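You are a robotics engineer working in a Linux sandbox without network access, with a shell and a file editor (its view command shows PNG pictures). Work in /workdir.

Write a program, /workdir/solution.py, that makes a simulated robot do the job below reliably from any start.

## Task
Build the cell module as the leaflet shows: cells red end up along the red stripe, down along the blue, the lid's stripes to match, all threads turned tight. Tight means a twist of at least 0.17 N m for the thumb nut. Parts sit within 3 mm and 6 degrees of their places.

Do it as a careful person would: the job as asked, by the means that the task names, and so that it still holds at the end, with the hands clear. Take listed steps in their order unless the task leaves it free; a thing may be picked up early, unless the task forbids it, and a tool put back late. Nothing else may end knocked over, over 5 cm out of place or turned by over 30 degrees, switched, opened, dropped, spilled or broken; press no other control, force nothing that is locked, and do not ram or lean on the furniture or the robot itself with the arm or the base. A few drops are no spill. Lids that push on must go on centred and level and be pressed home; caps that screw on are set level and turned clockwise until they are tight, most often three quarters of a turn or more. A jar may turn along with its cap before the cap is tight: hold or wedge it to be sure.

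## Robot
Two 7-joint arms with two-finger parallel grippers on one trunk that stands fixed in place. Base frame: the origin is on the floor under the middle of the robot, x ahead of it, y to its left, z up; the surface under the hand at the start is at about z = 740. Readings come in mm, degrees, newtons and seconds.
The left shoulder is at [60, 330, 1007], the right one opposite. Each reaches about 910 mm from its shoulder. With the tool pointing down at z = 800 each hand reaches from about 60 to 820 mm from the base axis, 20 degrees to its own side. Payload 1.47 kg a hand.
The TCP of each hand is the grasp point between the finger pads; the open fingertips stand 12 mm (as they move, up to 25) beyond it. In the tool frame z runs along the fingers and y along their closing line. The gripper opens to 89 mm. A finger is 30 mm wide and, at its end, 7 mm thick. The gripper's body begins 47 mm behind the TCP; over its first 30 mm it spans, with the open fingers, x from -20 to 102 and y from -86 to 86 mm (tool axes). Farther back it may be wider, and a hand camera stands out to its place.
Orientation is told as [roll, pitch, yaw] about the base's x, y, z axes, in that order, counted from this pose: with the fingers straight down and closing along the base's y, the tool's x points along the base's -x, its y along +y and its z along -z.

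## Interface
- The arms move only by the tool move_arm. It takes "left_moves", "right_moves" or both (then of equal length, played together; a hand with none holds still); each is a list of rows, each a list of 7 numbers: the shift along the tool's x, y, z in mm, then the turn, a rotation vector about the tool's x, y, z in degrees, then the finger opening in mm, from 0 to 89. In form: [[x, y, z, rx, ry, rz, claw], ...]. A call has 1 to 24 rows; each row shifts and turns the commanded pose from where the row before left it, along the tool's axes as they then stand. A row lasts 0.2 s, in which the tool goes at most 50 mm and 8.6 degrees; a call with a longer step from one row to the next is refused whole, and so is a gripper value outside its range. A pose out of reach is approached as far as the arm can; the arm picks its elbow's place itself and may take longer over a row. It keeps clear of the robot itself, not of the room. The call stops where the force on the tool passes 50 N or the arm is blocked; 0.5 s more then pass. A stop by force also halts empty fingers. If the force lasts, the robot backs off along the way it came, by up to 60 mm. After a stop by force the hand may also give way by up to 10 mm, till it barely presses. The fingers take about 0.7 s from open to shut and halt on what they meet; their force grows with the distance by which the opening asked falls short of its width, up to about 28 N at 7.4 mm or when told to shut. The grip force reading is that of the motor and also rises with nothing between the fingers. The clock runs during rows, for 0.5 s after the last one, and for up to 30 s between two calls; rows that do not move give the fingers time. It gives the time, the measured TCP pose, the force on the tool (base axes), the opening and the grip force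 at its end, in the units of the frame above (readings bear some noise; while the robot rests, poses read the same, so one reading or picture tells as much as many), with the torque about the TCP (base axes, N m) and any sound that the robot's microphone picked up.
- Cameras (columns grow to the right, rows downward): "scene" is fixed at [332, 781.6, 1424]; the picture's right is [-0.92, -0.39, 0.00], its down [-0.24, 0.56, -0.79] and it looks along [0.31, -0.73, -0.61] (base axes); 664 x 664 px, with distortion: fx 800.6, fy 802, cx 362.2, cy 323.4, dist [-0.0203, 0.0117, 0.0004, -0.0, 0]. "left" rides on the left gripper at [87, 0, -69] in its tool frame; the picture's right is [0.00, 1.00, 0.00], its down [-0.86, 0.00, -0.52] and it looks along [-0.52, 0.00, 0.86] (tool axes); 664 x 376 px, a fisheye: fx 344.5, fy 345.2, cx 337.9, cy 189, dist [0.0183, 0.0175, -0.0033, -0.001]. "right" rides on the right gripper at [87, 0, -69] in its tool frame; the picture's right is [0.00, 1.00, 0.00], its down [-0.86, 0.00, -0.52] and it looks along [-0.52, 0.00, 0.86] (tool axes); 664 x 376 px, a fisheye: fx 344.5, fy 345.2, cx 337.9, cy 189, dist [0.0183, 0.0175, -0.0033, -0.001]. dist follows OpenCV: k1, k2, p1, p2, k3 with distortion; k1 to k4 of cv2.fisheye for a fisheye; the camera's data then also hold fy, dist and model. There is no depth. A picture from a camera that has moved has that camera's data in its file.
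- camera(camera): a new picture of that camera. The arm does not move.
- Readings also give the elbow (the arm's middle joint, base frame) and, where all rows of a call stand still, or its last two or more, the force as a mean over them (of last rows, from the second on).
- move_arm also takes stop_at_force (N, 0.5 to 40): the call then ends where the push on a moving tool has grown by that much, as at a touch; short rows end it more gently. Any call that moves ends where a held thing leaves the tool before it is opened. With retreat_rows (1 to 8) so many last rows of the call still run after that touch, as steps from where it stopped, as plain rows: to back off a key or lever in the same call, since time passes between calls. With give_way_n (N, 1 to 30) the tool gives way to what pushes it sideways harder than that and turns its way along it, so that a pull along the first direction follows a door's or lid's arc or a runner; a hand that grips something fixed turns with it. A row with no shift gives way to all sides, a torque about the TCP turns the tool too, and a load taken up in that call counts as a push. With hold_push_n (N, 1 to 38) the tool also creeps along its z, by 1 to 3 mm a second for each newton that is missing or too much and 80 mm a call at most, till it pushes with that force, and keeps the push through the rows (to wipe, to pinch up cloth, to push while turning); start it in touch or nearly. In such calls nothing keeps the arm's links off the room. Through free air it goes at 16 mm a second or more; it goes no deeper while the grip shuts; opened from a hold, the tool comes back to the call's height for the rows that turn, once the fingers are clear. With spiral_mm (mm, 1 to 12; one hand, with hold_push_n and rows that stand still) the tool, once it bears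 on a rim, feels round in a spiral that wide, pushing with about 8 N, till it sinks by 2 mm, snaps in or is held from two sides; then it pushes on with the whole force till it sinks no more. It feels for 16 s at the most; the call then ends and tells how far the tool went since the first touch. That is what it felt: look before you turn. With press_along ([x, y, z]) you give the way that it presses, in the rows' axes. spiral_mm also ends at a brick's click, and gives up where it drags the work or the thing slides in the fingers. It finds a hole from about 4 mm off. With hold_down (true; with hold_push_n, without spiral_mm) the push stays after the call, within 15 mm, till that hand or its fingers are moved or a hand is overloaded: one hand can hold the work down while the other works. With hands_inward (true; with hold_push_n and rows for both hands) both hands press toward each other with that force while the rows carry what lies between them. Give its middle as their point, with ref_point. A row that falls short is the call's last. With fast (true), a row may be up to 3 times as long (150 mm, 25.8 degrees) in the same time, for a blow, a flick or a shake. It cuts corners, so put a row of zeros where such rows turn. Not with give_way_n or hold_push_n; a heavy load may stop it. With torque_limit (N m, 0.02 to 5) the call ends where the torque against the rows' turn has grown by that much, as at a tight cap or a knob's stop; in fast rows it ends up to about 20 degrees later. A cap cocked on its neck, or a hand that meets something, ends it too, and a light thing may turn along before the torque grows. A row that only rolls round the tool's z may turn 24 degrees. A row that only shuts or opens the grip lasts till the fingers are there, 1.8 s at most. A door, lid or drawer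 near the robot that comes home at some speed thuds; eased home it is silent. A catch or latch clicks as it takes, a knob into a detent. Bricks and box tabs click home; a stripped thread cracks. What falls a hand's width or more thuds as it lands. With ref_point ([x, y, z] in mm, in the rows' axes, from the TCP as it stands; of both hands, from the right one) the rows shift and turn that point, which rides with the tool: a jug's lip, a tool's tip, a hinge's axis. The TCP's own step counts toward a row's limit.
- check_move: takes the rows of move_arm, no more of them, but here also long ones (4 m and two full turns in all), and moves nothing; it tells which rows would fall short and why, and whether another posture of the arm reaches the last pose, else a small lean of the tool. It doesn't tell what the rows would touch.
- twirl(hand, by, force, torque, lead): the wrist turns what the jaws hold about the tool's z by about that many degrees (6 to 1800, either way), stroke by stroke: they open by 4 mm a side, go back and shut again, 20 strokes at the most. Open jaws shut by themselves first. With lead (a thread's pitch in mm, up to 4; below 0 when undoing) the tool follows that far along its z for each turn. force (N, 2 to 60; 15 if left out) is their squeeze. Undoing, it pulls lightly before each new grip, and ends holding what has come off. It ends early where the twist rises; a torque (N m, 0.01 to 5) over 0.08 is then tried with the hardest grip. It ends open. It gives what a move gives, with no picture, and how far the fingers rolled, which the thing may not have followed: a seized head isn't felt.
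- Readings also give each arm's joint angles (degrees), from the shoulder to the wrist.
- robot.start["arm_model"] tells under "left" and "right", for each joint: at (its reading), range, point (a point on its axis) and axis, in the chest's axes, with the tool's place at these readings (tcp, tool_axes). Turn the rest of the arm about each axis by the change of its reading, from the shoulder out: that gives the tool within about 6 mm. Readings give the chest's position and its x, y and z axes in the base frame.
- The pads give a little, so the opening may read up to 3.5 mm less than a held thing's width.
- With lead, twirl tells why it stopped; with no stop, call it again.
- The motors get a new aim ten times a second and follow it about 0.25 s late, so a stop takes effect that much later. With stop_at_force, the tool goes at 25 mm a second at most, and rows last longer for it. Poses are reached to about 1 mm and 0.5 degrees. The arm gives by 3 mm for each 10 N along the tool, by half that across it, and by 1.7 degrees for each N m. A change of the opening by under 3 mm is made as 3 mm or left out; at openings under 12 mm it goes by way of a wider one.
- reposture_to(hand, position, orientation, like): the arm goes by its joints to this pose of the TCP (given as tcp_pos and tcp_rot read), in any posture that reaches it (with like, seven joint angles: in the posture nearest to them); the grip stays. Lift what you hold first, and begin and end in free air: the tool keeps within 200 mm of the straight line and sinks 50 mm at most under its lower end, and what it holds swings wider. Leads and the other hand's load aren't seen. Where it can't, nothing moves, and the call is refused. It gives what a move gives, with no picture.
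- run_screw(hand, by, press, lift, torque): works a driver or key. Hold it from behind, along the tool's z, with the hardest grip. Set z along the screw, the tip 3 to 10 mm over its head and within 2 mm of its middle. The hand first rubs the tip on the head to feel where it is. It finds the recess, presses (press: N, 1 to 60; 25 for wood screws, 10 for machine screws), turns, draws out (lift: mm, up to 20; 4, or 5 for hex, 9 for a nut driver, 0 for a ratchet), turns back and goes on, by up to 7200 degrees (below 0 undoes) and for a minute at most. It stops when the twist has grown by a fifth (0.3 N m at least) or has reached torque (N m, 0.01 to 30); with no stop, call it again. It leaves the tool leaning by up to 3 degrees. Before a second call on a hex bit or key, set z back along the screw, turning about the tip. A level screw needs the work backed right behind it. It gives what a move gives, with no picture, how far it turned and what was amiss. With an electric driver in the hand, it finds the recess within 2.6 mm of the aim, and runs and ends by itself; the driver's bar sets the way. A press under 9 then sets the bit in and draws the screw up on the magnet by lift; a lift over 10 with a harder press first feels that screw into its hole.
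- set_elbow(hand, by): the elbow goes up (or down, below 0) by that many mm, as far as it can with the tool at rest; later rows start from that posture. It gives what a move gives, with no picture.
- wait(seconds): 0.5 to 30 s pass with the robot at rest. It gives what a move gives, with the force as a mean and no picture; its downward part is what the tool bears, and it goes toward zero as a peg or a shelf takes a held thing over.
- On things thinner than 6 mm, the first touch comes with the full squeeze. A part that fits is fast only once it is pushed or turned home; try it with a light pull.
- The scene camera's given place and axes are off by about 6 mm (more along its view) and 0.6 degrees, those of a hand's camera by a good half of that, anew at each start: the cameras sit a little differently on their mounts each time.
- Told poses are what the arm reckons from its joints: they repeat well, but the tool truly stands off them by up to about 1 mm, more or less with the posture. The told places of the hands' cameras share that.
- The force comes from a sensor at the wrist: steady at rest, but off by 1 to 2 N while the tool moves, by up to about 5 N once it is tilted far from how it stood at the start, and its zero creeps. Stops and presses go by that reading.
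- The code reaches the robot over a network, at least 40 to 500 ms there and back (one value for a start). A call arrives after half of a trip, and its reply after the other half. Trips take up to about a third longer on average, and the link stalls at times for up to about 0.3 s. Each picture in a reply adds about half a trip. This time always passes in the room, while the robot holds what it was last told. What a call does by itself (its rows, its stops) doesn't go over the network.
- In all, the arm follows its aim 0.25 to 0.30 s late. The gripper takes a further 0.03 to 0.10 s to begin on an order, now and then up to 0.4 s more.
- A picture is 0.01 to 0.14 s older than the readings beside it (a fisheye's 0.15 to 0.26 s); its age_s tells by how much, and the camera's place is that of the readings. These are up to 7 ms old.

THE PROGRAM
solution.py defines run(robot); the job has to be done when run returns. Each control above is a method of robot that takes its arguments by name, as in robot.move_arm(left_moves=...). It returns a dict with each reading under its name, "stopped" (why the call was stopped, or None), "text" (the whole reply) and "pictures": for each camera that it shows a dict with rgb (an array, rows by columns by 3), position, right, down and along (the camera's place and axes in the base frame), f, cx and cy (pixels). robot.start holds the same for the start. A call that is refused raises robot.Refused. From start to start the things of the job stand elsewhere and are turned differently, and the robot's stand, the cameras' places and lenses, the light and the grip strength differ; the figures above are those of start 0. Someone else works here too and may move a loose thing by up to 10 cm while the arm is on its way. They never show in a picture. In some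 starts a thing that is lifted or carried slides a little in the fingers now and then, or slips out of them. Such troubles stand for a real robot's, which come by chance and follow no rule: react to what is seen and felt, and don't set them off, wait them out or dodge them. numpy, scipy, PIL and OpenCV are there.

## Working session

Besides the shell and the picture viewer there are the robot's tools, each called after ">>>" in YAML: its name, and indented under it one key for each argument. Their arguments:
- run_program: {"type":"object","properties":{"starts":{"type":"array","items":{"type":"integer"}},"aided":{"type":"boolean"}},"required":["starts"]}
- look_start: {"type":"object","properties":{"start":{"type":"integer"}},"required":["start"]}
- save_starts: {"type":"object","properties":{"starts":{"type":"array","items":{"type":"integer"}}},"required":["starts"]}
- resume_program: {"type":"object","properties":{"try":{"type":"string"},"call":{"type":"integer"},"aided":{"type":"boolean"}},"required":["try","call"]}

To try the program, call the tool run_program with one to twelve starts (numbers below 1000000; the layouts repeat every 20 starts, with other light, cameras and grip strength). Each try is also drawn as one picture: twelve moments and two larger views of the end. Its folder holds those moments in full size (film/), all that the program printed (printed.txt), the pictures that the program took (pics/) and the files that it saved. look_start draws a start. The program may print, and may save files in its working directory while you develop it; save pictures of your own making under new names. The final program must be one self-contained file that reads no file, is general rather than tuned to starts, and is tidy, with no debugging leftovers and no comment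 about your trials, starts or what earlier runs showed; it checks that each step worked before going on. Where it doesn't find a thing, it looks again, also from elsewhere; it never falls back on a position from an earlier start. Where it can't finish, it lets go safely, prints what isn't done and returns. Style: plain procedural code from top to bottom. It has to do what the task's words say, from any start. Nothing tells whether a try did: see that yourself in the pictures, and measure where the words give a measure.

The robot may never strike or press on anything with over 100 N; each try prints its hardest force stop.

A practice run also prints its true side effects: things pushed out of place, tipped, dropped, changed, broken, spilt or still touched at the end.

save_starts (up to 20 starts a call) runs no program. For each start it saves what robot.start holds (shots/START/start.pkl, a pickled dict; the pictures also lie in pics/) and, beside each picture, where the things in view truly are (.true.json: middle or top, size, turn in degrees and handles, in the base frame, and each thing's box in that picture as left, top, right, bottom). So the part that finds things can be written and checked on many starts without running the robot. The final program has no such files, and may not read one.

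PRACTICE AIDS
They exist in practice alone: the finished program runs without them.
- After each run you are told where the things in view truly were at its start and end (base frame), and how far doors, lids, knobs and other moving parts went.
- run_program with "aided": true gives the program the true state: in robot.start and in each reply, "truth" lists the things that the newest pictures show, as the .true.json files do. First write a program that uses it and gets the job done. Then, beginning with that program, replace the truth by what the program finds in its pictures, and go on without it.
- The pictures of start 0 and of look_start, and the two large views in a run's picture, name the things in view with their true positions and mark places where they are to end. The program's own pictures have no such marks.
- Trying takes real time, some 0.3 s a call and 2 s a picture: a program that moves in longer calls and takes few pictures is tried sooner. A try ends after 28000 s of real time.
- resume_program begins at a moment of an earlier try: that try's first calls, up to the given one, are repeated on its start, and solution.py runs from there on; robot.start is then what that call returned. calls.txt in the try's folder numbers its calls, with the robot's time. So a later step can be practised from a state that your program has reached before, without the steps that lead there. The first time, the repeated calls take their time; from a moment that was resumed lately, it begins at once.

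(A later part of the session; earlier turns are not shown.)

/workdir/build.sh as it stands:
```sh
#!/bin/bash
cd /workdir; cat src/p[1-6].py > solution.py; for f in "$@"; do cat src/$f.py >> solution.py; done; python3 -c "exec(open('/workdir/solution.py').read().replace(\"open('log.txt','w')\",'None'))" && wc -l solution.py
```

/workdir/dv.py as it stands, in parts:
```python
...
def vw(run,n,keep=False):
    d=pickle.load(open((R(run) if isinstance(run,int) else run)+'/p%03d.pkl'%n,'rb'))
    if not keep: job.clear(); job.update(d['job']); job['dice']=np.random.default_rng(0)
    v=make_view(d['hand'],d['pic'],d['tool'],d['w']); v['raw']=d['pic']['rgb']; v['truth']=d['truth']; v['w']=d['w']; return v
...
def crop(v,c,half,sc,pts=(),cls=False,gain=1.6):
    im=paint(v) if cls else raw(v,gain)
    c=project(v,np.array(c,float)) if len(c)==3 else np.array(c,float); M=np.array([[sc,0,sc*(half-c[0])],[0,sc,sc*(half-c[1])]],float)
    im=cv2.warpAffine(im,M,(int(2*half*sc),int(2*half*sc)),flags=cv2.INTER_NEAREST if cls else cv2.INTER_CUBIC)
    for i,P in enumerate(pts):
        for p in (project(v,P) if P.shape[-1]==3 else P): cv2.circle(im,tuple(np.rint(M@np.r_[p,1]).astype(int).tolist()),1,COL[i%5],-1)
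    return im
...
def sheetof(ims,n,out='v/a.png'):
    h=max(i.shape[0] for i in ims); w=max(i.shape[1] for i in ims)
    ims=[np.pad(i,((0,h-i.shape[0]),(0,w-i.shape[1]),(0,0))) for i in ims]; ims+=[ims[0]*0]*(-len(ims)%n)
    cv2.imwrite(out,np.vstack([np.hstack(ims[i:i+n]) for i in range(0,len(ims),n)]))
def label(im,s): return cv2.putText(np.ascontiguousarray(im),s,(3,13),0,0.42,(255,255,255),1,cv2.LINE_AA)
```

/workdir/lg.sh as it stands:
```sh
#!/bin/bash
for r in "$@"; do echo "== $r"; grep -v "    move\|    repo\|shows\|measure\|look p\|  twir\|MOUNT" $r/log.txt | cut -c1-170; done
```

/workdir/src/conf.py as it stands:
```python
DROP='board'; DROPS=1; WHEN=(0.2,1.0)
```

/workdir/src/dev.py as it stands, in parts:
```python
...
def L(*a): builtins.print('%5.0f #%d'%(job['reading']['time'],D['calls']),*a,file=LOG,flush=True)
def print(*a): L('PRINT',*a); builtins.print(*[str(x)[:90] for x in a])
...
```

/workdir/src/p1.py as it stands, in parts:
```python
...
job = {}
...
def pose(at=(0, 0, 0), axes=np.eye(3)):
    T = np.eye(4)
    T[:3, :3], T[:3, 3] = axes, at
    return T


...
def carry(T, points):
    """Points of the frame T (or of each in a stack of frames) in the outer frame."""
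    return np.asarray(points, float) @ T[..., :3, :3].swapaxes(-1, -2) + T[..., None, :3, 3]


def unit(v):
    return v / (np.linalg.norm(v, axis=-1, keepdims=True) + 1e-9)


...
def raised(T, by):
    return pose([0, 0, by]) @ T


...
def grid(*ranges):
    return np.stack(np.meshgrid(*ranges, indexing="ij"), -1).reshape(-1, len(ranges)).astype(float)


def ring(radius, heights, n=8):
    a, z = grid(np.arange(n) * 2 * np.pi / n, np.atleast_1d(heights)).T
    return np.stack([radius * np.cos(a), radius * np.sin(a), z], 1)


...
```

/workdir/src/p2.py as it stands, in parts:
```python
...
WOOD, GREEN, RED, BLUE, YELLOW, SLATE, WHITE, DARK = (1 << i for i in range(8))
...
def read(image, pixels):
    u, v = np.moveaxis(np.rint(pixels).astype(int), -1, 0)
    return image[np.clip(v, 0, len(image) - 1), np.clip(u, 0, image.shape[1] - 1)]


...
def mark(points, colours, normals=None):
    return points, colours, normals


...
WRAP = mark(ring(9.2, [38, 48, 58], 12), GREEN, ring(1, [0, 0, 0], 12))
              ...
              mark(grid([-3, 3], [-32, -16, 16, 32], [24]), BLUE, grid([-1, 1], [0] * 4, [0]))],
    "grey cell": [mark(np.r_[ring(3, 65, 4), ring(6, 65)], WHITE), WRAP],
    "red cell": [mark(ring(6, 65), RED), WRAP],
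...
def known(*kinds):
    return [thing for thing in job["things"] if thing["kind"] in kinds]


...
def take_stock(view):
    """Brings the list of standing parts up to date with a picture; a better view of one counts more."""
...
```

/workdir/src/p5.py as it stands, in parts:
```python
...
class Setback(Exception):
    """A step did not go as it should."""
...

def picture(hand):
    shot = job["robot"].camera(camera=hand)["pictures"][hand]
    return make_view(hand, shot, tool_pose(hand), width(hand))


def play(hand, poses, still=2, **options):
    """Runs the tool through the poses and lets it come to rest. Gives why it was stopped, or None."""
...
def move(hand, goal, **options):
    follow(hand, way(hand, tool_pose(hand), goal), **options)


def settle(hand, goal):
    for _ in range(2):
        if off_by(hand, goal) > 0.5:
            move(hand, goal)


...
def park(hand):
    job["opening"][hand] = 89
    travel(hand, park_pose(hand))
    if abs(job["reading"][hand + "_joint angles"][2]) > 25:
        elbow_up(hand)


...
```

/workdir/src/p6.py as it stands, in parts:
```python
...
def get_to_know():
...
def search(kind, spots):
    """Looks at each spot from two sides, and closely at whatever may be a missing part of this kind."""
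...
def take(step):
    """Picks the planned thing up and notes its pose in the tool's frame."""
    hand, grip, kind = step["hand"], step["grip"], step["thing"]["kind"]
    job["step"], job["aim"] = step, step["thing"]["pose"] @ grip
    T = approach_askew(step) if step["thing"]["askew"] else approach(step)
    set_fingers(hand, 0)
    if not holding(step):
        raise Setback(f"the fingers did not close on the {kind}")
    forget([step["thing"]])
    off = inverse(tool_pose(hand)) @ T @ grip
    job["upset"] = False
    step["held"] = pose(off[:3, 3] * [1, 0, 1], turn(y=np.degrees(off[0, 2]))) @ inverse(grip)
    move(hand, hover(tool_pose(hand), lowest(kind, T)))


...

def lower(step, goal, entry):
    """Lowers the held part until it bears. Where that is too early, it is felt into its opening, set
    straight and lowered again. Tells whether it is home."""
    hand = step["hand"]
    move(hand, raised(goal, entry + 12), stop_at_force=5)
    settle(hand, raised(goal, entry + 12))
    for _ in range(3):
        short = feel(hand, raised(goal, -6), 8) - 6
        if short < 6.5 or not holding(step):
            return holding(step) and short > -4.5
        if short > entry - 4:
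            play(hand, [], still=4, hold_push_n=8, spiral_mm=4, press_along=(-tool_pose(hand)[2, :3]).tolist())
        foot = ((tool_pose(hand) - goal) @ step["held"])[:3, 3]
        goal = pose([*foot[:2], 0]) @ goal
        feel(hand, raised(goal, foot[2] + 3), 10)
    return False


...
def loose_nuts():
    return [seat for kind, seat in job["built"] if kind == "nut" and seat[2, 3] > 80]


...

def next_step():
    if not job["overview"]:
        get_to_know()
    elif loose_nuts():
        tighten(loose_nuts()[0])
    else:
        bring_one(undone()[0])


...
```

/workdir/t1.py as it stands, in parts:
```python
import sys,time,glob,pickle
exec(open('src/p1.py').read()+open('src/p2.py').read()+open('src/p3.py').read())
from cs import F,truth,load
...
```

>>> run_program:
  starts: [152,161,165,167]
  aided: true

```text
start 152: the program ran to its end; ended at 168 s after 84 calls; force stops 0; side effects: none; picture: runs/019_start152/film.png
truly, at the start (base frame, mm): battery cell middle [484.0, 157.0, 772.0], turned 105.0 degrees; battery cell middle [559.0, 162.0, 778.0], turned -99.0 degrees; battery cell middle [552.0, 122.0, 778.0], turned -99.0 degrees; battery cell middle [460.0, 55.0, 772.0], turned -27.0 degrees; battery cell middle [616.0, 193.0, 778.0], turned -99.0 degrees; battery cell middle [761.0, 125.0, 772.0], turned -93.0 degrees; battery cell middle [604.0, 114.0, 778.0], turned -99.0 degrees; battery cell middle [724.0, -64.0, 772.0], turned 45.0 degrees; protection board middle [527.0, -275.0, 766.0], turned -104.0 degrees; contact lid middle [647.0, -382.0, 752.0], turned -3.0 degrees; thumb nut middle [596.0, -230.0, 746.0], turned -64.0 degrees; thumb nut middle [420.0, -270.0, 746.0], turned 14.0 degrees; board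 rest middle [527.0, -275.0, 748.0], turned -104.0 degrees; cell frame middle [600.0, -70.0, 788.0], turned -90.0 degrees; cell block middle [581.0, 138.0, 751.0], turned -99.0 degrees
truly, at the end (base frame, mm): battery cell middle [484.0, 157.0, 772.0], turned 105.0 degrees; battery cell middle [559.0, 162.0, 778.0], turned -99.0 degrees; battery cell middle [552.0, 122.0, 778.0], turned -99.0 degrees; battery cell middle [460.0, 55.0, 772.0], turned -27.0 degrees; battery cell middle [616.0, 193.0, 778.0], turned -99.0 degrees; battery cell middle [761.0, 125.0, 772.0], turned -93.0 degrees; battery cell middle [604.0, 114.0, 778.0], turned -99.0 degrees; battery cell middle [724.0, -64.0, 772.0], turned 45.0 degrees; protection board middle [600.0, -69.0, 768.0], turned -90.0 degrees; contact lid middle [647.0, -382.0, 752.0], turned -3.0 degrees; thumb nut middle [596.0, -230.0, 746.0], turned -64.0 degrees; thumb nut middle [420.0, -270.0, 746.0], turned 14.0 degrees; board rest middle [517.0, -271.0, 748.0], turned -101.0 degrees
setback: dropped by the harness
the cell module is built
built 1 cpu 9

start 161: the program ran to its end; ended at 401 s after 195 calls; force stops 0; side effects: none; picture: runs/019_start161/film.png
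truly, at the start (base frame, mm): battery cell middle [576.0, 260.0, 772.0], turned 61.0 degrees; battery cell middle [679.0, 283.0, 778.0], turned -97.0 degrees; battery cell middle [674.0, 244.0, 778.0], turned -97.0 degrees; battery cell middle [669.0, 204.0, 778.0], turned -97.0 degrees; battery cell middle [735.0, 317.0, 778.0], turned -97.0 degrees; battery cell middle [793.0, 201.0, 772.0], turned 23.0 degrees; battery cell middle [725.0, 238.0, 778.0], turned -97.0 degrees; battery cell middle [672.0, 129.0, 772.0], turned 77.0 degrees; protection board middle [552.0, -181.0, 766.0], turned -94.0 degrees; contact lid middle [735.0, -337.0, 752.0], turned 24.0 degrees; thumb nut middle [665.0, -200.0, 746.0], turned 81.0 degrees; thumb nut middle [760.0, -212.0, 746.0], turned -143.0 degrees; board rest middle [552.0, -181.0, 748.0], turned -94.0 degrees; cell frame middle [700.0, -20.0, 788.0], turned -90.0 degrees; cell block middle [702.0, 260.0, 751.0], turned -97.0 degrees
truly, at the end (base frame, mm): battery cell middle [576.0, 260.0, 772.0], turned 61.0 degrees; battery cell middle [679.0, 283.0, 778.0], turned -97.0 degrees; battery cell middle [674.0, 244.0, 778.0], turned -97.0 degrees; battery cell middle [669.0, 204.0, 778.0], turned -97.0 degrees; battery cell middle [735.0, 317.0, 778.0], turned -97.0 degrees; battery cell middle [793.0, 201.0, 772.0], turned 23.0 degrees; battery cell middle [725.0, 238.0, 778.0], turned -97.0 degrees; battery cell middle [672.0, 129.0, 772.0], turned 77.0 degrees; protection board middle [699.0, -20.0, 768.0], turned 90.0 degrees; contact lid middle [735.0, -337.0, 752.0], turned 24.0 degrees; thumb nut middle [665.0, -200.0, 746.0], turned 81.0 degrees; thumb nut middle [760.0, -212.0, 746.0], turned -143.0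 degrees; board rest middle [549.0, -186.0, 748.0], turned -96.0 degrees
setback: dropped by the harness
setback: the board is not where it was
setback: the board is not where it was
setback: the board did not go into its place
the cell module is built
built 1 cpu 32

start 165: the program ran to its end; ended at 218 s after 102 calls; force stops 0; side effects: none; picture: runs/019_start165/film.png
truly, at the start (base frame, mm): battery cell middle [621.0, 208.0, 772.0], turned 72.0 degrees; battery cell middle [439.0, 119.0, 778.0], turned -107.0 degrees; battery cell middle [428.0, 81.0, 778.0], turned -107.0 degrees; battery cell middle [416.0, 43.0, 778.0], turned -107.0 degrees; battery cell middle [501.0, 142.0, 778.0], turned -107.0 degrees; battery cell middle [651.0, 131.0, 772.0], turned -41.0 degrees; battery cell middle [477.0, 66.0, 778.0], turned -107.0 degrees; battery cell middle [646.0, -121.0, 772.0], turned -104.0 degrees; protection board middle [526.0, -323.0, 766.0], turned -65.0 degrees; contact lid middle [665.0, -330.0, 752.0], turned 168.0 degrees; thumb nut middle [351.0, -200.0, 746.0], turned 42.0 degrees; thumb nut middle [502.0, -434.0, 746.0], turned 149.0 degrees; board rest middle [526.0, -323.0, 748.0], turned -65.0 degrees; cell frame middle [550.0, -120.0, 788.0], turned -90.0 degrees; cell block middle [458.0, 93.0, 751.0], turned -107.0 degrees; module leaflet middle [816.0, -38.0, 873.0], turned -91.0 degrees
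truly, at the end (base frame, mm): battery cell middle [621.0, 208.0, 772.0], turned 72.0 degrees; battery cell middle [439.0, 119.0, 778.0], turned -107.0 degrees; battery cell middle [428.0, 81.0, 778.0], turned -107.0 degrees; battery cell middle [416.0, 43.0, 778.0], turned -107.0 degrees; battery cell middle [501.0, 142.0, 778.0], turned -107.0 degrees; battery cell middle [651.0, 131.0, 772.0], turned -41.0 degrees; battery cell middle [477.0, 66.0, 778.0], turned -107.0 degrees; battery cell middle [646.0, -121.0, 772.0], turned -104.0 degrees; protection board middle [551.0, -121.0, 768.0], turned 91.0 degrees; contact lid middle [665.0, -330.0, 752.0], turned 168.0 degrees; thumb nut middle [351.0, -200.0, 746.0], turned 42.0 degrees; thumb nut middle [502.0, -434.0, 746.0], turned 149.0 degrees; board rest middle [526.0, -323.0, 748.0], turned -66.0 degrees
setback: dropped by the harness
the cell module is built
built 1 cpu 9

start 167: the program ran to its end; ended at 234 s after 99 calls; force stops 0; side effects: none; picture: runs/019_start167/film.png
truly, at the start (base frame, mm): battery cell middle [356.0, 312.0, 772.0], turned 100.0 degrees; battery cell middle [584.0, 361.0, 778.0], turned -82.0 degrees; battery cell middle [590.0, 322.0, 778.0], turned -82.0 degrees; battery cell middle [410.0, 64.0, 772.0], turned 26.0 degrees; battery cell middle [630.0, 408.0, 778.0], turned -82.0 degrees; battery cell middle [635.0, 369.0, 778.0], turned -82.0 degrees; battery cell middle [641.0, 329.0, 778.0], turned -82.0 degrees; battery cell middle [666.0, 68.0, 772.0], turned -71.0 degrees; protection board middle [535.0, -110.0, 766.0], turned -77.0 degrees; contact lid middle [614.0, -246.0, 752.0], turned -82.0 degrees; thumb nut middle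 [703.0, -5.0, 746.0], turned -67.0 degrees; thumb nut middle [391.0, -68.0, 746.0], turned -157.0 degrees; cell block middle [612.0, 345.0, 751.0], turned -82.0 degrees; board rest middle [535.0, -110.0, 748.0], turned -77.0 degrees; cell frame middle [550.0, 80.0, 788.0], turned -90.0 degrees; module leaflet middle [845.0, 8.0, 873.0], turned -91.0 degrees
truly, at the end (base frame, mm): battery cell middle [356.0, 312.0, 772.0], turned 100.0 degrees; battery cell middle [584.0, 361.0, 778.0], turned -82.0 degrees; battery cell middle [590.0, 322.0, 778.0], turned -82.0 degrees; battery cell middle [410.0, 64.0, 772.0], turned 26.0 degrees; battery cell middle [630.0, 408.0, 778.0], turned -82.0 degrees; battery cell middle [635.0, 369.0, 778.0], turned -82.0 degrees; battery cell middle [641.0, 329.0, 778.0], turned -82.0 degrees; battery cell middle [666.0, 68.0, 772.0], turned -71.0 degrees; protection board middle [551.0, 80.0, 768.0], turned -90.0 degrees; contact lid middle [614.0, -246.0, 752.0], turned -82.0 degrees; thumb nut middle [703.0, -5.0, 746.0], turned -67.0 degrees; thumb nut middle [391.0, -68.0, 746.0], turned -157.0 degrees; scrap tray middle [490.0, -650.0, 754.0], turned -90.0 degrees; cell block middle [612.0, 345.0, 751.0], turned -82.0 degrees
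setback: dropped by the harness
the cell module is built
built 1 cpu 10
```

```bash
cd /workdir && ./lg.sh runs/019_start152 runs/019_start161 runs/019_start165 runs/019_start167 | grep -v "KNOWN\|SEARCH" | cut -c1-150
```

```text
== runs/019_start152
   68 #31 TAKE board  right [ 527.  -273.3  743. ] tilt 0 cost 10 (6, 26, 16)
   99 #45 PRINT setback: dropped by the harness
   99 #45 RECOVER
  107 #50   strays p15 [] {'board': '1', 'grey cell': '5', 'red cell': '4', 'lid': '1', 'nut': '1'}
  107 #50 INSPECT board [ 520.1 -270.   743. ]
  128 #62   STANDS True
  128 #62   inspected {'board': '1', 'grey cell': '4', 'red cell': '4', 'lid': '1', 'nut': '2'} built 0
  128 #62 TAKE board  right [ 521.9 -270.1  743. ] tilt 0 cost 8 (6, 26, 16)
  156 #78   LETGO short -0.0
  168 #84 PRINT the cell module is built
== runs/019_start161
   68 #31 TAKE board  right [ 550.1 -182.6  743. ] tilt 10 cost 17 (6, 26, 16)
   99 #45 PRINT setback: dropped by the harness
   99 #45 RECOVER
  107 #50   strays p15 [[985.0, 261.0]] {'board': '1', 'grey cell': '5', 'red cell': '4', 'lid': '1', 'nut': '1'}
  107 #50 INSPECT board [556.5 -67.5 743. ]
  127 #62   STANDS False
  127 #62   LOCATE p21 6 board [550.7 -63.2 741.8] tilt 90 yaw 1 score 0.90 err [-0.3 -0.2 -1.2] tilt 90 0.6s
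  127 #62   inspected {'board': '1*', 'grey cell': '5', 'red cell': '4', 'lid': '1', 'nut': '2'} built 0
  127 #62   plan aside board [529.7 -63.7 741.8] cost 58 0.9s
  127 #62 TAKE board ASKEW right [529.7 -63.7 741.8] tilt 0 cost 58 (78, 89, 89)
  145 #70 PUT [495.2  91.2 741. ] part tilt 90
  158 #75   LETGO short 0.9
  165 #80   strays p22 [[494.0, 92.0]] {'board': '1', 'grey cell': '5', 'red cell': '4', 'lid': '1', 'nut': '2'}
  165 #80 TAKE board  right [479.6 100.5 743. ] tilt 10 cost 16 (6, 26, 16)
  169 #82 PRINT setback: the board is not where it was
  169 #82 RECOVER
  173 #84 TAKE board  right [471.8 120.  743. ] tilt 10 cost 18 (6, 26, 16)
  178 #86 PRINT setback: the board is not where it was
  178 #86 RECOVER
  194 #93   strays p25 [[483.0, 93.0]] {'board': '1', 'grey cell': '5', 'red cell': '4', 'lid': '1', 'nut': '2'}
  194 #93 INSPECT board [462.9  97.  743. ]
  215 #105   STANDS False
  215 #105   LOCATE p31 6 board [477.1 103.4 742.2] tilt 89 yaw 151 score 0.93 err [ 0.1  0.4 -0.8] tilt 90 0.6s
  215 #105   inspected {'board': '1*', 'grey cell': '5', 'red cell': '4', 'lid': '1', 'nut': '2'} built 0
  215 #105   plan aside board [495.3  93.1 741.8] cost 23 0.9s
  215 #105 TAKE board ASKEW right [495.3  93.1 741.8] tilt 54 cost 23 (78, 89, 89)
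  244 #117 PUT [520.  -40.  739.4] part tilt 0
  257 #122   LETGO short 2.7
  269 #128   strays p32 [] {'board': '1', 'grey cell': '5', 'red cell': '4', 'lid': '1', 'nut': '2'}
  269 #128 TAKE board  right [519.6 -39.  743. ] tilt 10 cost 13 (6, 26, 16)
  311 #150 PRINT setback: the board did not go into its place
  311 #150 RECOVER
  314 #152 PUT [480.   0. 738.] part tilt 0
  324 #156   LETGO short 6.8
  336 #162   strays p36 [] {'board': '1', 'grey cell': '5', 'red cell': '4', 'lid': '1', 'nut': '2'}
  336 #162 INSPECT board [485.1  -1.  743. ]
  357 #174   STANDS True
  357 #174   inspected {'board': '1', 'grey cell': '5', 'red cell': '4', 'lid': '1', 'nut': '2'} built 0
  357 #174 TAKE board  right [483.7   1.7 743. ] tilt 10 cost 17 (6, 26, 16)
  390 #189   LETGO short 1.9
  401 #195 PRINT the cell module is built
== runs/019_start165
   71 #31 TAKE board  right [ 526.9 -324.4  743. ] tilt 0 cost 10 (6, 26, 16)
   98 #44 PRINT setback: dropped by the harness
   98 #44 RECOVER
  104 #49   strays p15 [[538.0, -215.0]] {'board': '1', 'grey cell': '4', 'red cell': '4', 'lid': '1', 'nut': '2'}
  104 #49 INSPECT board [ 520.5 -219.   743. ]
  126 #61   STANDS False
  126 #61   LOCATE p21 6 board [ 523.2 -217.2  749.8] tilt 86 yaw -164 score 0.91 err [ 0.2  1.8 -0.2] tilt 90 0.6s
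  126 #61   inspected {'board': '1*', 'grey cell': '4', 'red cell': '4', 'lid': '1', 'nut': '2'} built 0
  126 #61   plan aside board [ 543.4 -211.5  748.5] cost 47 0.8s
  126 #61 TAKE board ASKEW left [ 543.4 -211.5  748.5] tilt 52 cost 47 (78, 89, 89)
  158 #72 PUT [380.  -80.  740.5] part tilt 0
  171 #77   LETGO short -0.0
  178 #82   strays p22 [] {'board': '1', 'grey cell': '4', 'red cell': '4', 'lid': '1', 'nut': '2'}
  178 #82 TAKE board  left [377.1 -83.  743. ] tilt 0 cost 7 (6, 26, 16)
  202 #95   LETGO short 1.3
  218 #102 PRINT the cell module is built
== runs/019_start167
   80 #31 TAKE board  left [ 536.3 -113.2  743. ] tilt 0 cost 8 (6, 26, 16)
  108 #43 PRINT setback: dropped by the harness
  108 #43 RECOVER
  115 #48   strays p15 [[889.0, 241.0]] {'grey cell': '4', 'red cell': '4', 'lid': '1', 'nut': '2'}
  121 #50   strays p16 [[528.0, -102.0]] {'grey cell': '4', 'red cell': '4', 'lid': '1', 'nut': '2'}
  121 #50 INSPECT board [ 528. -102.  755.]
  151 #64   STANDS True
  151 #64   inspected {'board': '1', 'grey cell': '4', 'red cell': '4', 'lid': '1', 'nut': '2'} built 0
  151 #64 INSPECT board [ 535.2 -108.   743. ]
  184 #77   STANDS True
  184 #77   inspected {'board': '1', 'grey cell': '4', 'red cell': '4', 'lid': '1', 'nut': '2'} built 0
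  184 #77 TAKE board  right [ 535.8 -108.   743. ] tilt 0 cost 8 (6, 26, 16)
  223 #94   LETGO short 1.6
  234 #99 PRINT the cell module is built
```

```bash
cd /workdir && sed -n '/269 #128 TAKE/,/324 #156/p' runs/019_start161/log.txt | cut -c1-170; cat > c6.py <<'E'
exec(open('dv.py').read())
for run,n in (('runs/019_start161',16),('runs/019_start161',33),('runs/019_start152',16)):
    v=vw(run,n)
    print([(t['pose'][:2,3].round().tolist(),round(t['score'],2),round(t['doubt'])) for t in known('grey cell')])
E
python3 c6.py
```

```text
  269 #128 TAKE board  right [519.6 -39.  743. ] tilt 10 cost 13 (6, 26, 16)
  275 #129     move r 18  [518.9 -41.1 899.6] yaw -104 tilt 9.9 w 69.8 F [-0.1 -0.2  0. ] j3 146  
  275 #130   look p33 {'board': '1', 'grey cell': '5', 'red cell': '4', 'lid': '1', 'nut': '2'}
  275 #130   shows p33 board [519.6 -39.  743. ] 0.86
  275 #130   measure p33 board [516.8 -37.8 742.9  -0.    0.  165.1] [52] err [-1.2  0.2  2.9] tilt 0
  277 #131     move r 4  [516.2 -39.2 847.1] yaw -105 tilt 10.0 w 25.9 F [ 0.   0.  -0.1] j3 149  
  280 #132     move r 4 {'stop_a': 4} [516.2 -40.1 794.5] yaw -105 tilt 10.0 w 25.9 F [-0.1 -0.3 -0.1] j3 152  
  280 #133   measure p34 board [516.7 -38.4 739.8   0.    0.  164.9] [66, 58] err [-1.3 -0.4 -0.2] tilt 0
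  282 #134     move r 3  [516.5 -39.9 792. ] yaw -105 tilt 10.0 w 25.9 F [ 0.  -0.2  0.4] j3 152  
  283 #135     move r 3  [515.9 -40.4 791.9] yaw -105 tilt 10.3 w 25.9 F [ 0.   0.  -0.1] j3 152  
  284 #136     move r 3  [515.9 -40.4 791.8] yaw -105 tilt 10.3 w 6.1 F [ 0.2 -0.1  0.1] j3 152  
  286 #137     move r 5  [516.2 -40.8 899.8] yaw -105 tilt 10.3 w 6.1 F [-0.1  0.  -0.2] j3 147  
  288 #138     move r 7  [699.1 -21.3 897.9] yaw -90 tilt 10.2 w 6.1 F [ 0.1  0.2 -0.2] j3 151  
  288 #139   measure p35 board [698.6 -19.3 843.9   0.2   0.2 179.7] [28] err [-0.3 -1.3 -2.1] tilt 0
  288 #139   measure p35 frame [699.7 -19.  738.   -0.    0.   -0.2] [171] 
  290 #140     move r 3  [700.1 -21.2 897.3] yaw -90 tilt 10.2 w 6.1 F [ 0.  -0.2 -0.4] j3 151  
  293 #141     move r 4 {'stop_a': 5} [699.7 -21.  836.8] yaw -90 tilt 10.2 w 6.1 F [-0.4  0.  -0.3] j3 151  
  294 #142     move r 3  [699.4 -20.8 835.6] yaw -90 tilt 10.4 w 6.1 F [-0.5 -0.2 -0.2] j3 151  
  295 #143     move r 3  [699.4 -20.8 835.7] yaw -90 tilt 10.4 w 6.1 F [-0.3 -0.1 -0.2] j3 151  
  297 #144     move r 2 {'stop_a': 8} [700.1 -20.9 824.3] yaw -90 tilt 10.4 w 6.1 F [-0.2  0.3 -0.3] j3 150 the force on the tool changed by a 
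  306 #145     move r 4 {'spiral': 4} [700.6 -26.3 815.4] yaw -90 tilt 16.1 w 6.1 F [-0.4 -0.2  0.7] j3 152 it sank and bears again, or is hel 
  306 #146     move r 1 {'stop_a': 10} [701.2 -21.3 819.9] yaw -90 tilt 10.1 w 6.1 F [-1.   0.2  2.5] j3 146  
  308 #147     move r 1 {'stop_a': 8} [700.7 -21.4 818.4] yaw -90 tilt 10.4 w 6.1 F [-0.1 -0.4  0.4] j3 146 the force on the tool changed by a 
  308 #148     move r 1 {'stop_a': 10} [700.7 -21.5 821.7] yaw -90 tilt 10.0 w 6.1 F [ 0.1 -0.2 -0.2] j3 146  
  310 #149     move r 1 {'stop_a': 8} [701.2 -21.2 816.3] yaw -90 tilt 10.0 w 6.1 F [-0.4  0.1  0.5] j3 145 the force on the tool changed by a 
  311 #150     move r 1 {'stop_a': 10} [701.1 -21.2 820.1] yaw -90 tilt 10.5 w 6.1 F [-0.2 -0.1 -0.5] j3 145  
  311 #150 PRINT setback: the board did not go into its place
  311 #150 RECOVER
  313 #151     move r 1 {'stop_a': 15} [701.2 -21.5 850.4] yaw -90 tilt 10.5 w 6.1 F [-0.1 -0.1 -0.3] j3 144  
  314 #152     move r 4  [701.  -21.2 927.3] yaw -90 tilt 10.4 w 6.1 F [ 0.1 -0.6  0. ] j3 142  
  314 #152 PUT [480.   0. 738.] part tilt 0
  318 #153     move r 16  [481.9   0.9 899.9] yaw -0 tilt 10.6 w 6.1 F [-0.2 -0.4  0.1] j3 151  
  319 #154     move r 3  [482.3  -0.5 860. ] yaw 0 tilt 10.0 w 6.1 F [-0.1  0.  -0.2] j3 151  
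  322 #155     move r 4 {'stop_a': 4} [482.4  -0.3 810.2] yaw 0 tilt 10.1 w 6.1 F [ 0.  -0.3  0.1] j3 153  
  324 #156     move r 1 {'stop_a': 1.5} [482.7   0.4 796.8] yaw 0 tilt 10.6 w 6.1 F [-0.1 -0.3  0.5] j3 154 the force on the tool changed by a 
[([680.0, 282.0], np.float64(1.0), 478), ([737.0, 316.0], np.float64(1.0), 494), ([674.0, 245.0], np.float64(1.0), 353), ([728.0, 239.0], np.float64(1.0), 401), ([678.0, -190.0], np.float64(0.83), 536)]
[([680.0, 282.0], np.float64(1.0), 478), ([737.0, 316.0], np.float64(1.0), 494), ([728.0, 239.0], np.float64(1.0), 401), ([678.0, -190.0], np.float64(0.83), 536), ([674.0, 245.0], np.float64(1.0), 439)]
[([560.0, 160.0], np.float64(1.0), 309), ([618.0, 193.0], np.float64(1.0), 315), ([553.0, 129.0], np.float64(1.0), 367), ([604.0, 116.0], np.float64(1.0), 412), ([610.0, -218.0], np.float64(0.92), 359)]
```

```bash
cd /workdir && python3 - <<'E'
import glob,re,collections
n=collections.Counter(); s=collections.defaultdict(list)
for f in sorted(glob.glob('runs/0[01]*/log.txt')):
    kind=None; L=open(f).read().split('\n')
    for i,l in enumerate(L):
        m=re.search(r'TAKE (board|grey cell|red cell|lid|nut)',l)
        if m: kind=m[1]; n[kind]+=1
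        if 'spiral' in l and kind:
            g=lambda l:re.search(r'\[(.*?)\] yaw (\S+) tilt (\S+)',l)
            a,b=g(L[i-1]),g(l)
            if a and b:
                d=[round(float(y)-float(x),1) for x,y in zip(a[1].split(),b[1].split())]
                s[kind].append((f[5:17],d,round(float(b[3])-float(a[3]),1)))
print(n)
for k,v in s.items():
    print(k,len(v))
    for x in v[:14]: print('   ',x)
E
```

```text
Counter({'grey cell': 76, 'nut': 69, 'red cell': 64, 'board': 31, 'lid': 21})
nut 10
    ('010_start106', [0.0, 0.1, -12.2], 0.0)
    ('010_start106', [0.5, -1.4, -1.4], -0.1)
    ('011_start122', [-2.5, -1.2, -8.9], 1.3)
    ('011_start124', [-0.4, -0.9, -9.3], 0.1)
    ('012_start120', [0.8, 2.5, -10.1], -0.2)
    ('013_start121', [-0.3, -0.5, -8.8], 0.5)
    ('013_start121', [-1.2, -1.2, -8.9], 1.0)
    ('013_start152', [0.8, 0.1, -14.5], 0.1)
    ('013_start157', [-0.2, -0.9, -9.2], -0.1)
    ('014_start133', [2.2, -2.9, -15.8], 1.3)
board 5
    ('010_start107', [-2.0, 0.7, -0.1], 1.5)
    ('011_start124', [0.1, 1.5, -25.9], 0.0)
    ('013_start121', [0.3, -1.4, -25.6], -0.5)
    ('013_start152', [1.0, -5.4, -11.5], 4.6)
    ('019_start161', [0.5, -5.4, -8.9], 5.7)
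grey cell 4
    ('011_start121', [-1.4, 4.4, -13.5], 0.4)
    ('013_start121', [0.0, -0.1, -14.5], -0.2)
    ('013_start121', [0.5, 0.1, -12.5], 0.1)
    ('013_start157', [0.3, 0.1, -12.6], -0.4)
red cell 5
    ('011_start121', [0.4, -0.9, -12.1], -0.5)
    ('013_start121', [-0.2, 4.2, -13.5], -0.4)
    ('013_start121', [0.7, 2.8, -13.1], -0.1)
    ('013_start152', [0.3, -0.8, -11.1], 0.1)
    ('013_start157', [-1.2, -0.6, -13.2], 0.2)
lid 4
    ('011_start124', [-1.6, -0.8, -21.3], -0.1)
    ('011_start133', [-2.9, 0.4, -17.8], 0.3)
    ('013_start121', [-2.9, -3.5, -21.5], 0.3)
    ('013_start157', [-2.2, -1.6, -20.1], -0.1)
```

```bash
cd /workdir && cat > c1.py <<'E'
exec(open('dv.py').read())
ims=[]
for n in (5,6,7,8):
    v=vw('runs/019_start161',n)
    F=pose([700,-20,740])
    for y in (-38,38):
        c=carry(F,[[0,y,32]])[0]
        ims.append(label(crop(v,c,26,5,gain=2.6),str(n)))
sheetof(ims,4)
E
python3 c1.py
```

```text
(no output)
```

View /workdir/v/a.png

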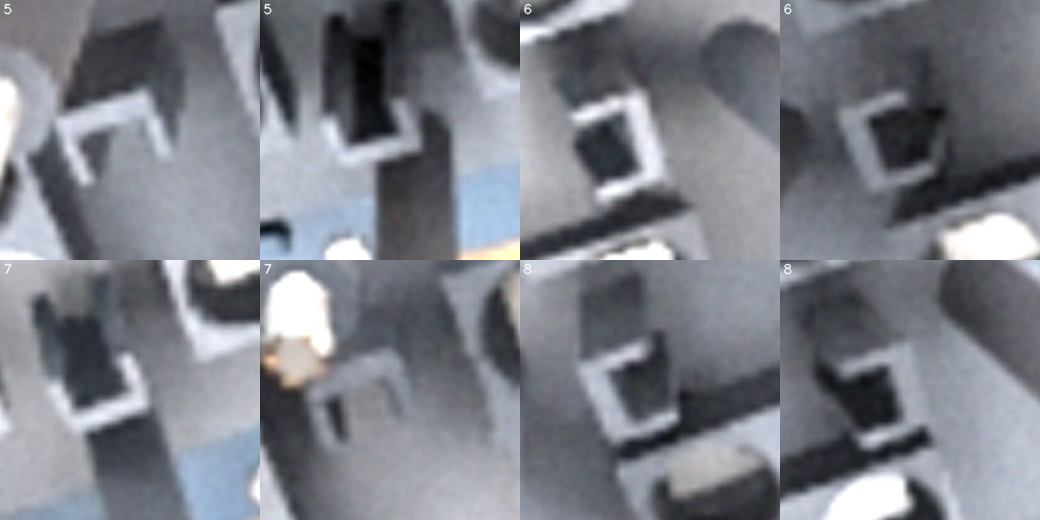

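```bash
cd /workdir && python3 - <<'E'
p='src/p6.py'; s=open(p).read()
s=s.replace('''def lower(step, goal, entry):
    """Lowers the held part until it bears. Where that is too early, it is felt into its opening, set
    straight and lowered again. Tells whether it is home."""
    hand = step["hand"]
    move(hand, raised(goal, entry + 12), stop_at_force=5)
    settle(hand, raised(goal, entry + 12))
    for _ in range(3):
''','''def find_guides(hand, goal, entry):
    """The goal, shifted until the board passes the mouths of both guides. Each place is tried gently
    and straight down, since an end that catches tips the board."""
    for x, y in sorted(grid([0, 1.3, -1.3], [0, 1.4, -1.4, 2.8, -2.8]), key=lambda s: np.hypot(1.5 * s[0], s[1])):
        aim = pose(job["frame"][hand][:3, :3] @ [x, y, 0]) @ goal
        settle(hand, raised(aim, entry + 6))
        if not play(hand, [raised(aim, entry + z) for z in range(5, -8, -1)], still=0, stop_at_force=3):
            return aim
    raise Setback("the board does not enter its guides")


def lower(step, goal, entry):
    """Lowers the held part until it bears. Where that is too early, it is felt into its opening, set
    straight and lowered again. Tells whether it is home."""
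    hand = step["hand"]
    move(hand, raised(goal, entry + 12), stop_at_force=5)
    settle(hand, raised(goal, entry + 12))
    if step["thing"]["kind"] == "board":
        goal = find_guides(hand, goal, entry)
    for _ in range(3):
''')
s=s.replace('''    job["upset"] = False
    step["held"]''','''    job["upset"] = step["thing"]["askew"]
    step["held"]''')
s=s.replace('''def next_step():
    if not job["overview"]:
        get_to_know()
    elif loose_nuts():
''','''def next_step():
    if not job["overview"]:
        return get_to_know()
    if upper_arm_roll(job["hand"]) > 60:
        park(job["hand"])
    if loose_nuts():
''')
open(p,'w').write(s)
p='src/p5.py'; s=open(p).read()
s=s.replace('''    if abs(job["reading"][hand + "_joint angles"][2]) > 25:
''','''    if upper_arm_roll(hand) > 25:
''')
s=s.replace('''def picture(hand):''','''def upper_arm_roll(hand):
    return abs(job["reading"][hand + "_joint angles"][2])


def picture(hand):''')
open(p,'w').write(s)
E
cat > c1.py <<'E'
exec(open('dv.py').read())
ims=[]
for run,n,c in (('runs/019_start161',15,(665,-200,753)),('runs/019_start152',15,(596,-230,753)),('runs/019_start152',14,(596,-230,753))):
    v=vw(run,n)
    ims+=[label(crop(v,c,24,4,gain=1),str(n)),crop(v,c,24,4,cls=True)]
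k=0
for run in sorted(glob.glob('runs/01[23]_*')):
    import re
    for l in open(run+'/log.txt'):
        m=re.search(r'measure p(\d+) grey cell \[(.*?)\] \[(\d+)\] ',l)
        if m and float(m[2].split()[2])<760:
            v=vw(run,int(m[1])); c=np.array(m[2].split(),float)[:3]+[0,0,65]
            ims+=[label(crop(v,c,32,3,gain=1),run[-3:]),crop(v,c,32,3,cls=True)]; break
sheetof(ims,6)
E
python3 c1.py
```

```text
(no output)
```

View /workdir/v/a.png

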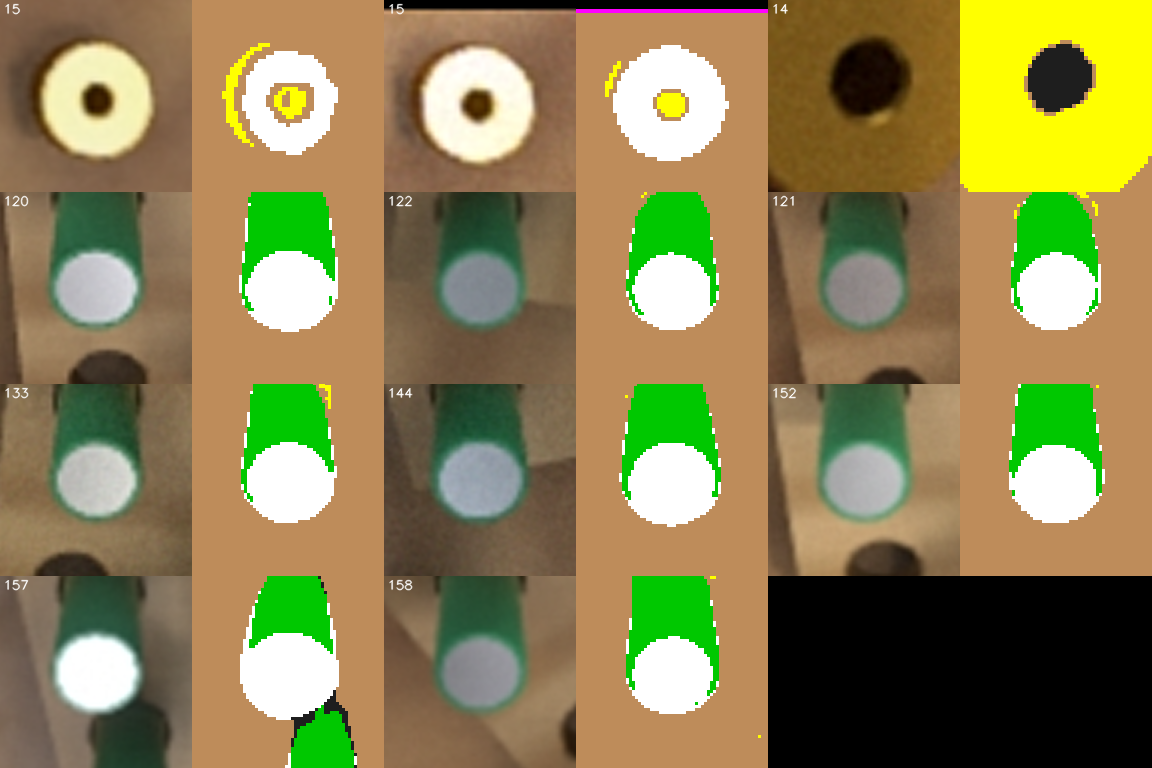

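```bash
cd /workdir && python3 - <<'E'
p='src/p2.py'; s=open(p).read()
s=s.replace('''    "grey cell": [mark(np.r_[ring(3, 65, 4), ring(6, 65)], WHITE), WRAP],''','''    "grey cell": [mark(np.r_[ring(3, 65, 4), ring(6, 65)], WHITE), mark(ring(1, 65, 4), WHITE), WRAP],''')
open(p,'w').write(s)
E
cat > c6.py <<'E'
exec(open('dv.py').read())
for run,n in (('runs/019_start161',15),('runs/019_start152',15)):
    v=vw(run,n); take_stock(v)
    print([(t['pose'][:2,3].round().tolist(),round(t['score'],2),round(t['doubt'])) for t in known('grey cell')])
E
python3 c6.py
cat > src/offs.py <<'E'

_fg=find_guides
def find_guides(hand,goal,entry):
    o=D['dice'].normal(0,1,2); o=unit(o)*[1.5,2.4]; L('OFFSET',o)
    return _fg(hand,pose([*o,0])@goal,entry)
E
echo "DROP='board'; DROPS=0; WHEN=(0,1)" > src/conf.py; ./build.sh dev conf drop offs
```

```text
[([680.0, 282.0], np.float64(1.0), 478), ([737.0, 316.0], np.float64(1.0), 494), ([674.0, 245.0], np.float64(1.0), 353), ([728.0, 239.0], np.float64(1.0), 401)]
[([560.0, 160.0], np.float64(1.0), 309), ([618.0, 193.0], np.float64(1.0), 315), ([553.0, 129.0], np.float64(1.0), 367), ([604.0, 116.0], np.float64(1.0), 412)]
1569 solution.py
```

>>> run_program:
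  starts: [152,162,169,171]
  aided: true

```text
start 152: the program ran to its end; ended at 137 s after 66 calls; force stops 0; side effects: none; picture: runs/020_start152/film.png
truly, at the start (base frame, mm): battery cell middle [484.0, 157.0, 772.0], turned 105.0 degrees; battery cell middle [559.0, 162.0, 778.0], turned -99.0 degrees; battery cell middle [552.0, 122.0, 778.0], turned -99.0 degrees; battery cell middle [460.0, 55.0, 772.0], turned -27.0 degrees; battery cell middle [616.0, 193.0, 778.0], turned -99.0 degrees; battery cell middle [761.0, 125.0, 772.0], turned -93.0 degrees; battery cell middle [604.0, 114.0, 778.0], turned -99.0 degrees; battery cell middle [724.0, -64.0, 772.0], turned 45.0 degrees; protection board middle [527.0, -275.0, 766.0], turned -104.0 degrees; contact lid middle [647.0, -382.0, 752.0], turned -3.0 degrees; thumb nut middle [596.0, -230.0, 746.0], turned -64.0 degrees; thumb nut middle [420.0, -270.0, 746.0], turned 14.0 degrees; board rest middle [527.0, -275.0, 748.0], turned -104.0 degrees; cell frame middle [600.0, -70.0, 788.0], turned -90.0 degrees; cell block middle [581.0, 138.0, 751.0], turned -99.0 degrees
truly, at the end (base frame, mm): battery cell middle [484.0, 157.0, 772.0], turned 105.0 degrees; battery cell middle [559.0, 162.0, 778.0], turned -99.0 degrees; battery cell middle [552.0, 122.0, 778.0], turned -99.0 degrees; battery cell middle [460.0, 55.0, 772.0], turned -27.0 degrees; battery cell middle [616.0, 193.0, 778.0], turned -99.0 degrees; battery cell middle [761.0, 125.0, 772.0], turned -93.0 degrees; battery cell middle [604.0, 114.0, 778.0], turned -99.0 degrees; battery cell middle [724.0, -64.0, 772.0], turned 45.0 degrees; protection board middle [600.0, -70.0, 768.0], turned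 -90.0 degrees; contact lid middle [647.0, -382.0, 752.0], turned -3.0 degrees; thumb nut middle [596.0, -230.0, 746.0], turned -64.0 degrees; thumb nut middle [420.0, -270.0, 746.0], turned 14.0 degrees; board rest middle [526.0, -275.0, 748.0], turned -104.0 degrees
the cell module is built
built 1 cpu 5

start 162: the program ran to its end; ended at 130 s after 56 calls; force stops 0; side effects: none; picture: runs/020_start162/film.png
truly, at the start (base frame, mm): battery cell middle [710.0, 287.0, 772.0], turned 33.0 degrees; battery cell middle [594.0, 224.0, 778.0], turned -83.0 degrees; battery cell middle [599.0, 185.0, 778.0], turned -83.0 degrees; battery cell middle [539.0, 169.0, 772.0], turned 120.0 degrees; battery cell middle [641.0, 270.0, 778.0], turned -83.0 degrees; battery cell middle [646.0, 230.0, 778.0], turned -83.0 degrees; battery cell middle [651.0, 191.0, 778.0], turned -83.0 degrees; battery cell middle [731.0, 164.0, 772.0], turned -114.0 degrees; protection board middle [518.0, -211.0, 766.0], turned -68.0 degrees; contact lid middle [715.0, -238.0, 752.0], turned -85.0 degrees; thumb nut middle [781.0, -78.0, 746.0], turned 25.0 degrees; thumb nut middle [786.0, -399.0, 746.0], turned 29.0 degrees; board rest middle [518.0, -211.0, 748.0], turned -68.0 degrees; cell frame middle [650.0, -20.0, 788.0], turned -90.0 degrees; cell block middle [622.0, 208.0, 751.0], turned -83.0 degrees
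truly, at the end (base frame, mm): battery cell middle [710.0, 287.0, 772.0], turned 33.0 degrees; battery cell middle [594.0, 224.0, 778.0], turned -83.0 degrees; battery cell middle [599.0, 185.0, 778.0], turned -83.0 degrees; battery cell middle [539.0, 169.0, 772.0], turned 120.0 degrees; battery cell middle [641.0, 270.0, 778.0], turned -83.0 degrees; battery cell middle [646.0, 230.0, 778.0], turned -83.0 degrees; battery cell middle [651.0, 191.0, 778.0], turned -83.0 degrees; battery cell middle [731.0, 164.0, 772.0], turned -114.0 degrees; protection board middle [649.0, -20.0, 768.0], turned -90.0 degrees; contact lid middle [715.0, -238.0, 752.0], turned -85.0 degrees; thumb nut middle [781.0, -78.0, 746.0], turned 25.0 degrees; thumb nut middle [786.0, -399.0, 746.0], turned 29.0 degrees; board rest middle [517.0, -211.0, 748.0], turned -68.0 degrees
the cell module is built
built 1 cpu 7

start 169: the program ran to its end; ended at 107 s after 53 calls; force stops 0; side effects: none; picture: runs/020_start169/film.png
truly, at the start (base frame, mm): battery cell middle [466.0, 220.0, 772.0], turned -71.0 degrees; battery cell middle [533.0, 115.0, 778.0], turned -94.0 degrees; battery cell middle [531.0, 75.0, 778.0], turned -94.0 degrees; battery cell middle [528.0, 35.0, 778.0], turned -94.0 degrees; battery cell middle [588.0, 152.0, 778.0], turned -94.0 degrees; battery cell middle [594.0, 217.0, 772.0], turned 81.0 degrees; battery cell middle [583.0, 72.0, 778.0], turned -94.0 degrees; battery cell middle [673.0, -165.0, 772.0], turned -75.0 degrees; protection board middle [414.0, -229.0, 766.0], turned -106.0 degrees; contact lid middle [655.0, -331.0, 752.0], turned 70.0 degrees; thumb nut middle [657.0, -205.0, 746.0], turned -3.0 degrees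; thumb nut middle [455.0, -378.0, 746.0], turned -162.0 degrees; board rest middle [414.0, -229.0, 748.0], turned -106.0 degrees; cell frame middle [550.0, -120.0, 788.0], turned -90.0 degrees; cell block middle [558.0, 94.0, 751.0], turned -94.0 degrees; module leaflet middle [838.0, -63.0, 873.0], turned -90.0 degrees
truly, at the end (base frame, mm): battery cell middle [466.0, 220.0, 772.0], turned -71.0 degrees; battery cell middle [533.0, 115.0, 778.0], turned -94.0 degrees; battery cell middle [531.0, 75.0, 778.0], turned -94.0 degrees; battery cell middle [528.0, 35.0, 778.0], turned -94.0 degrees; battery cell middle [588.0, 152.0, 778.0], turned -94.0 degrees; battery cell middle [594.0, 217.0, 772.0], turned 81.0 degrees; battery cell middle [583.0, 72.0, 778.0], turned -94.0 degrees; battery cell middle [673.0, -165.0, 772.0], turned -75.0 degrees; protection board middle [549.0, -120.0, 768.0], turned -90.0 degrees; contact lid middle [655.0, -331.0, 752.0], turned 70.0 degrees; thumb nut middle [657.0, -205.0, 746.0], turned -3.0 degrees; thumb nut middle [455.0, -378.0, 746.0], turned -162.0 degrees; board rest middle [413.0, -228.0, 748.0], turned -107.0 degrees
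the cell module is built
built 1 cpu 5

start 171: the program ran to its end; ended at 128 s after 56 calls; force stops 0; side effects: none; picture: runs/020_start171/film.png
truly, at the start (base frame, mm): battery cell middle [382.0, 211.0, 772.0], turned 94.0 degrees; battery cell middle [526.0, 268.0, 778.0], turned -81.0 degrees; battery cell middle [532.0, 228.0, 778.0], turned -81.0 degrees; battery cell middle [428.0, 129.0, 772.0], turned 81.0 degrees; battery cell middle [572.0, 315.0, 778.0], turned -81.0 degrees; battery cell middle [662.0, 295.0, 772.0], turned -73.0 degrees; battery cell middle [584.0, 236.0, 778.0], turned -81.0 degrees; battery cell middle [645.0, 62.0, 772.0], turned -153.0 degrees; protection board middle [481.0, -171.0, 766.0], turned -104.0 degrees; contact lid middle [604.0, -209.0, 752.0], turned -92.0 degrees; thumb nut middle [477.0, -356.0, 746.0], turned -168.0 degrees; thumb nut middle [705.0, -280.0, 746.0], turned 111.0 degrees; board rest middle [481.0, -171.0, 748.0], turned -104.0 degrees; cell frame middle [550.0, -20.0, 788.0], turned -90.0 degrees; cell block middle [555.0, 252.0, 751.0], turned -81.0 degrees
truly, at the end (base frame, mm): battery cell middle [382.0, 211.0, 772.0], turned 94.0 degrees; battery cell middle [526.0, 268.0, 778.0], turned -81.0 degrees; battery cell middle [532.0, 228.0, 778.0], turned -81.0 degrees; battery cell middle [428.0, 129.0, 772.0], turned 81.0 degrees; battery cell middle [572.0, 315.0, 778.0], turned -81.0 degrees; battery cell middle [662.0, 295.0, 772.0], turned -73.0 degrees; battery cell middle [584.0, 236.0, 778.0], turned -81.0 degrees; battery cell middle [645.0, 62.0, 772.0], turned -153.0 degrees; protection board middle [549.0, -20.0, 768.0], turned -90.0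 degrees; contact lid middle [604.0, -209.0, 752.0], turned -92.0 degrees; thumb nut middle [477.0, -356.0, 746.0], turned -168.0 degrees; thumb nut middle [705.0, -280.0, 746.0], turned 111.0 degrees; cell block middle [555.0, 252.0, 751.0], turned -81.0 degrees; board rest middle [481.0, -171.0, 748.0], turned -104.0 degrees; scrap tray middle [490.0, -750.0, 754.0], turned -90.0 degrees
the cell module is built
built 1 cpu 5
```

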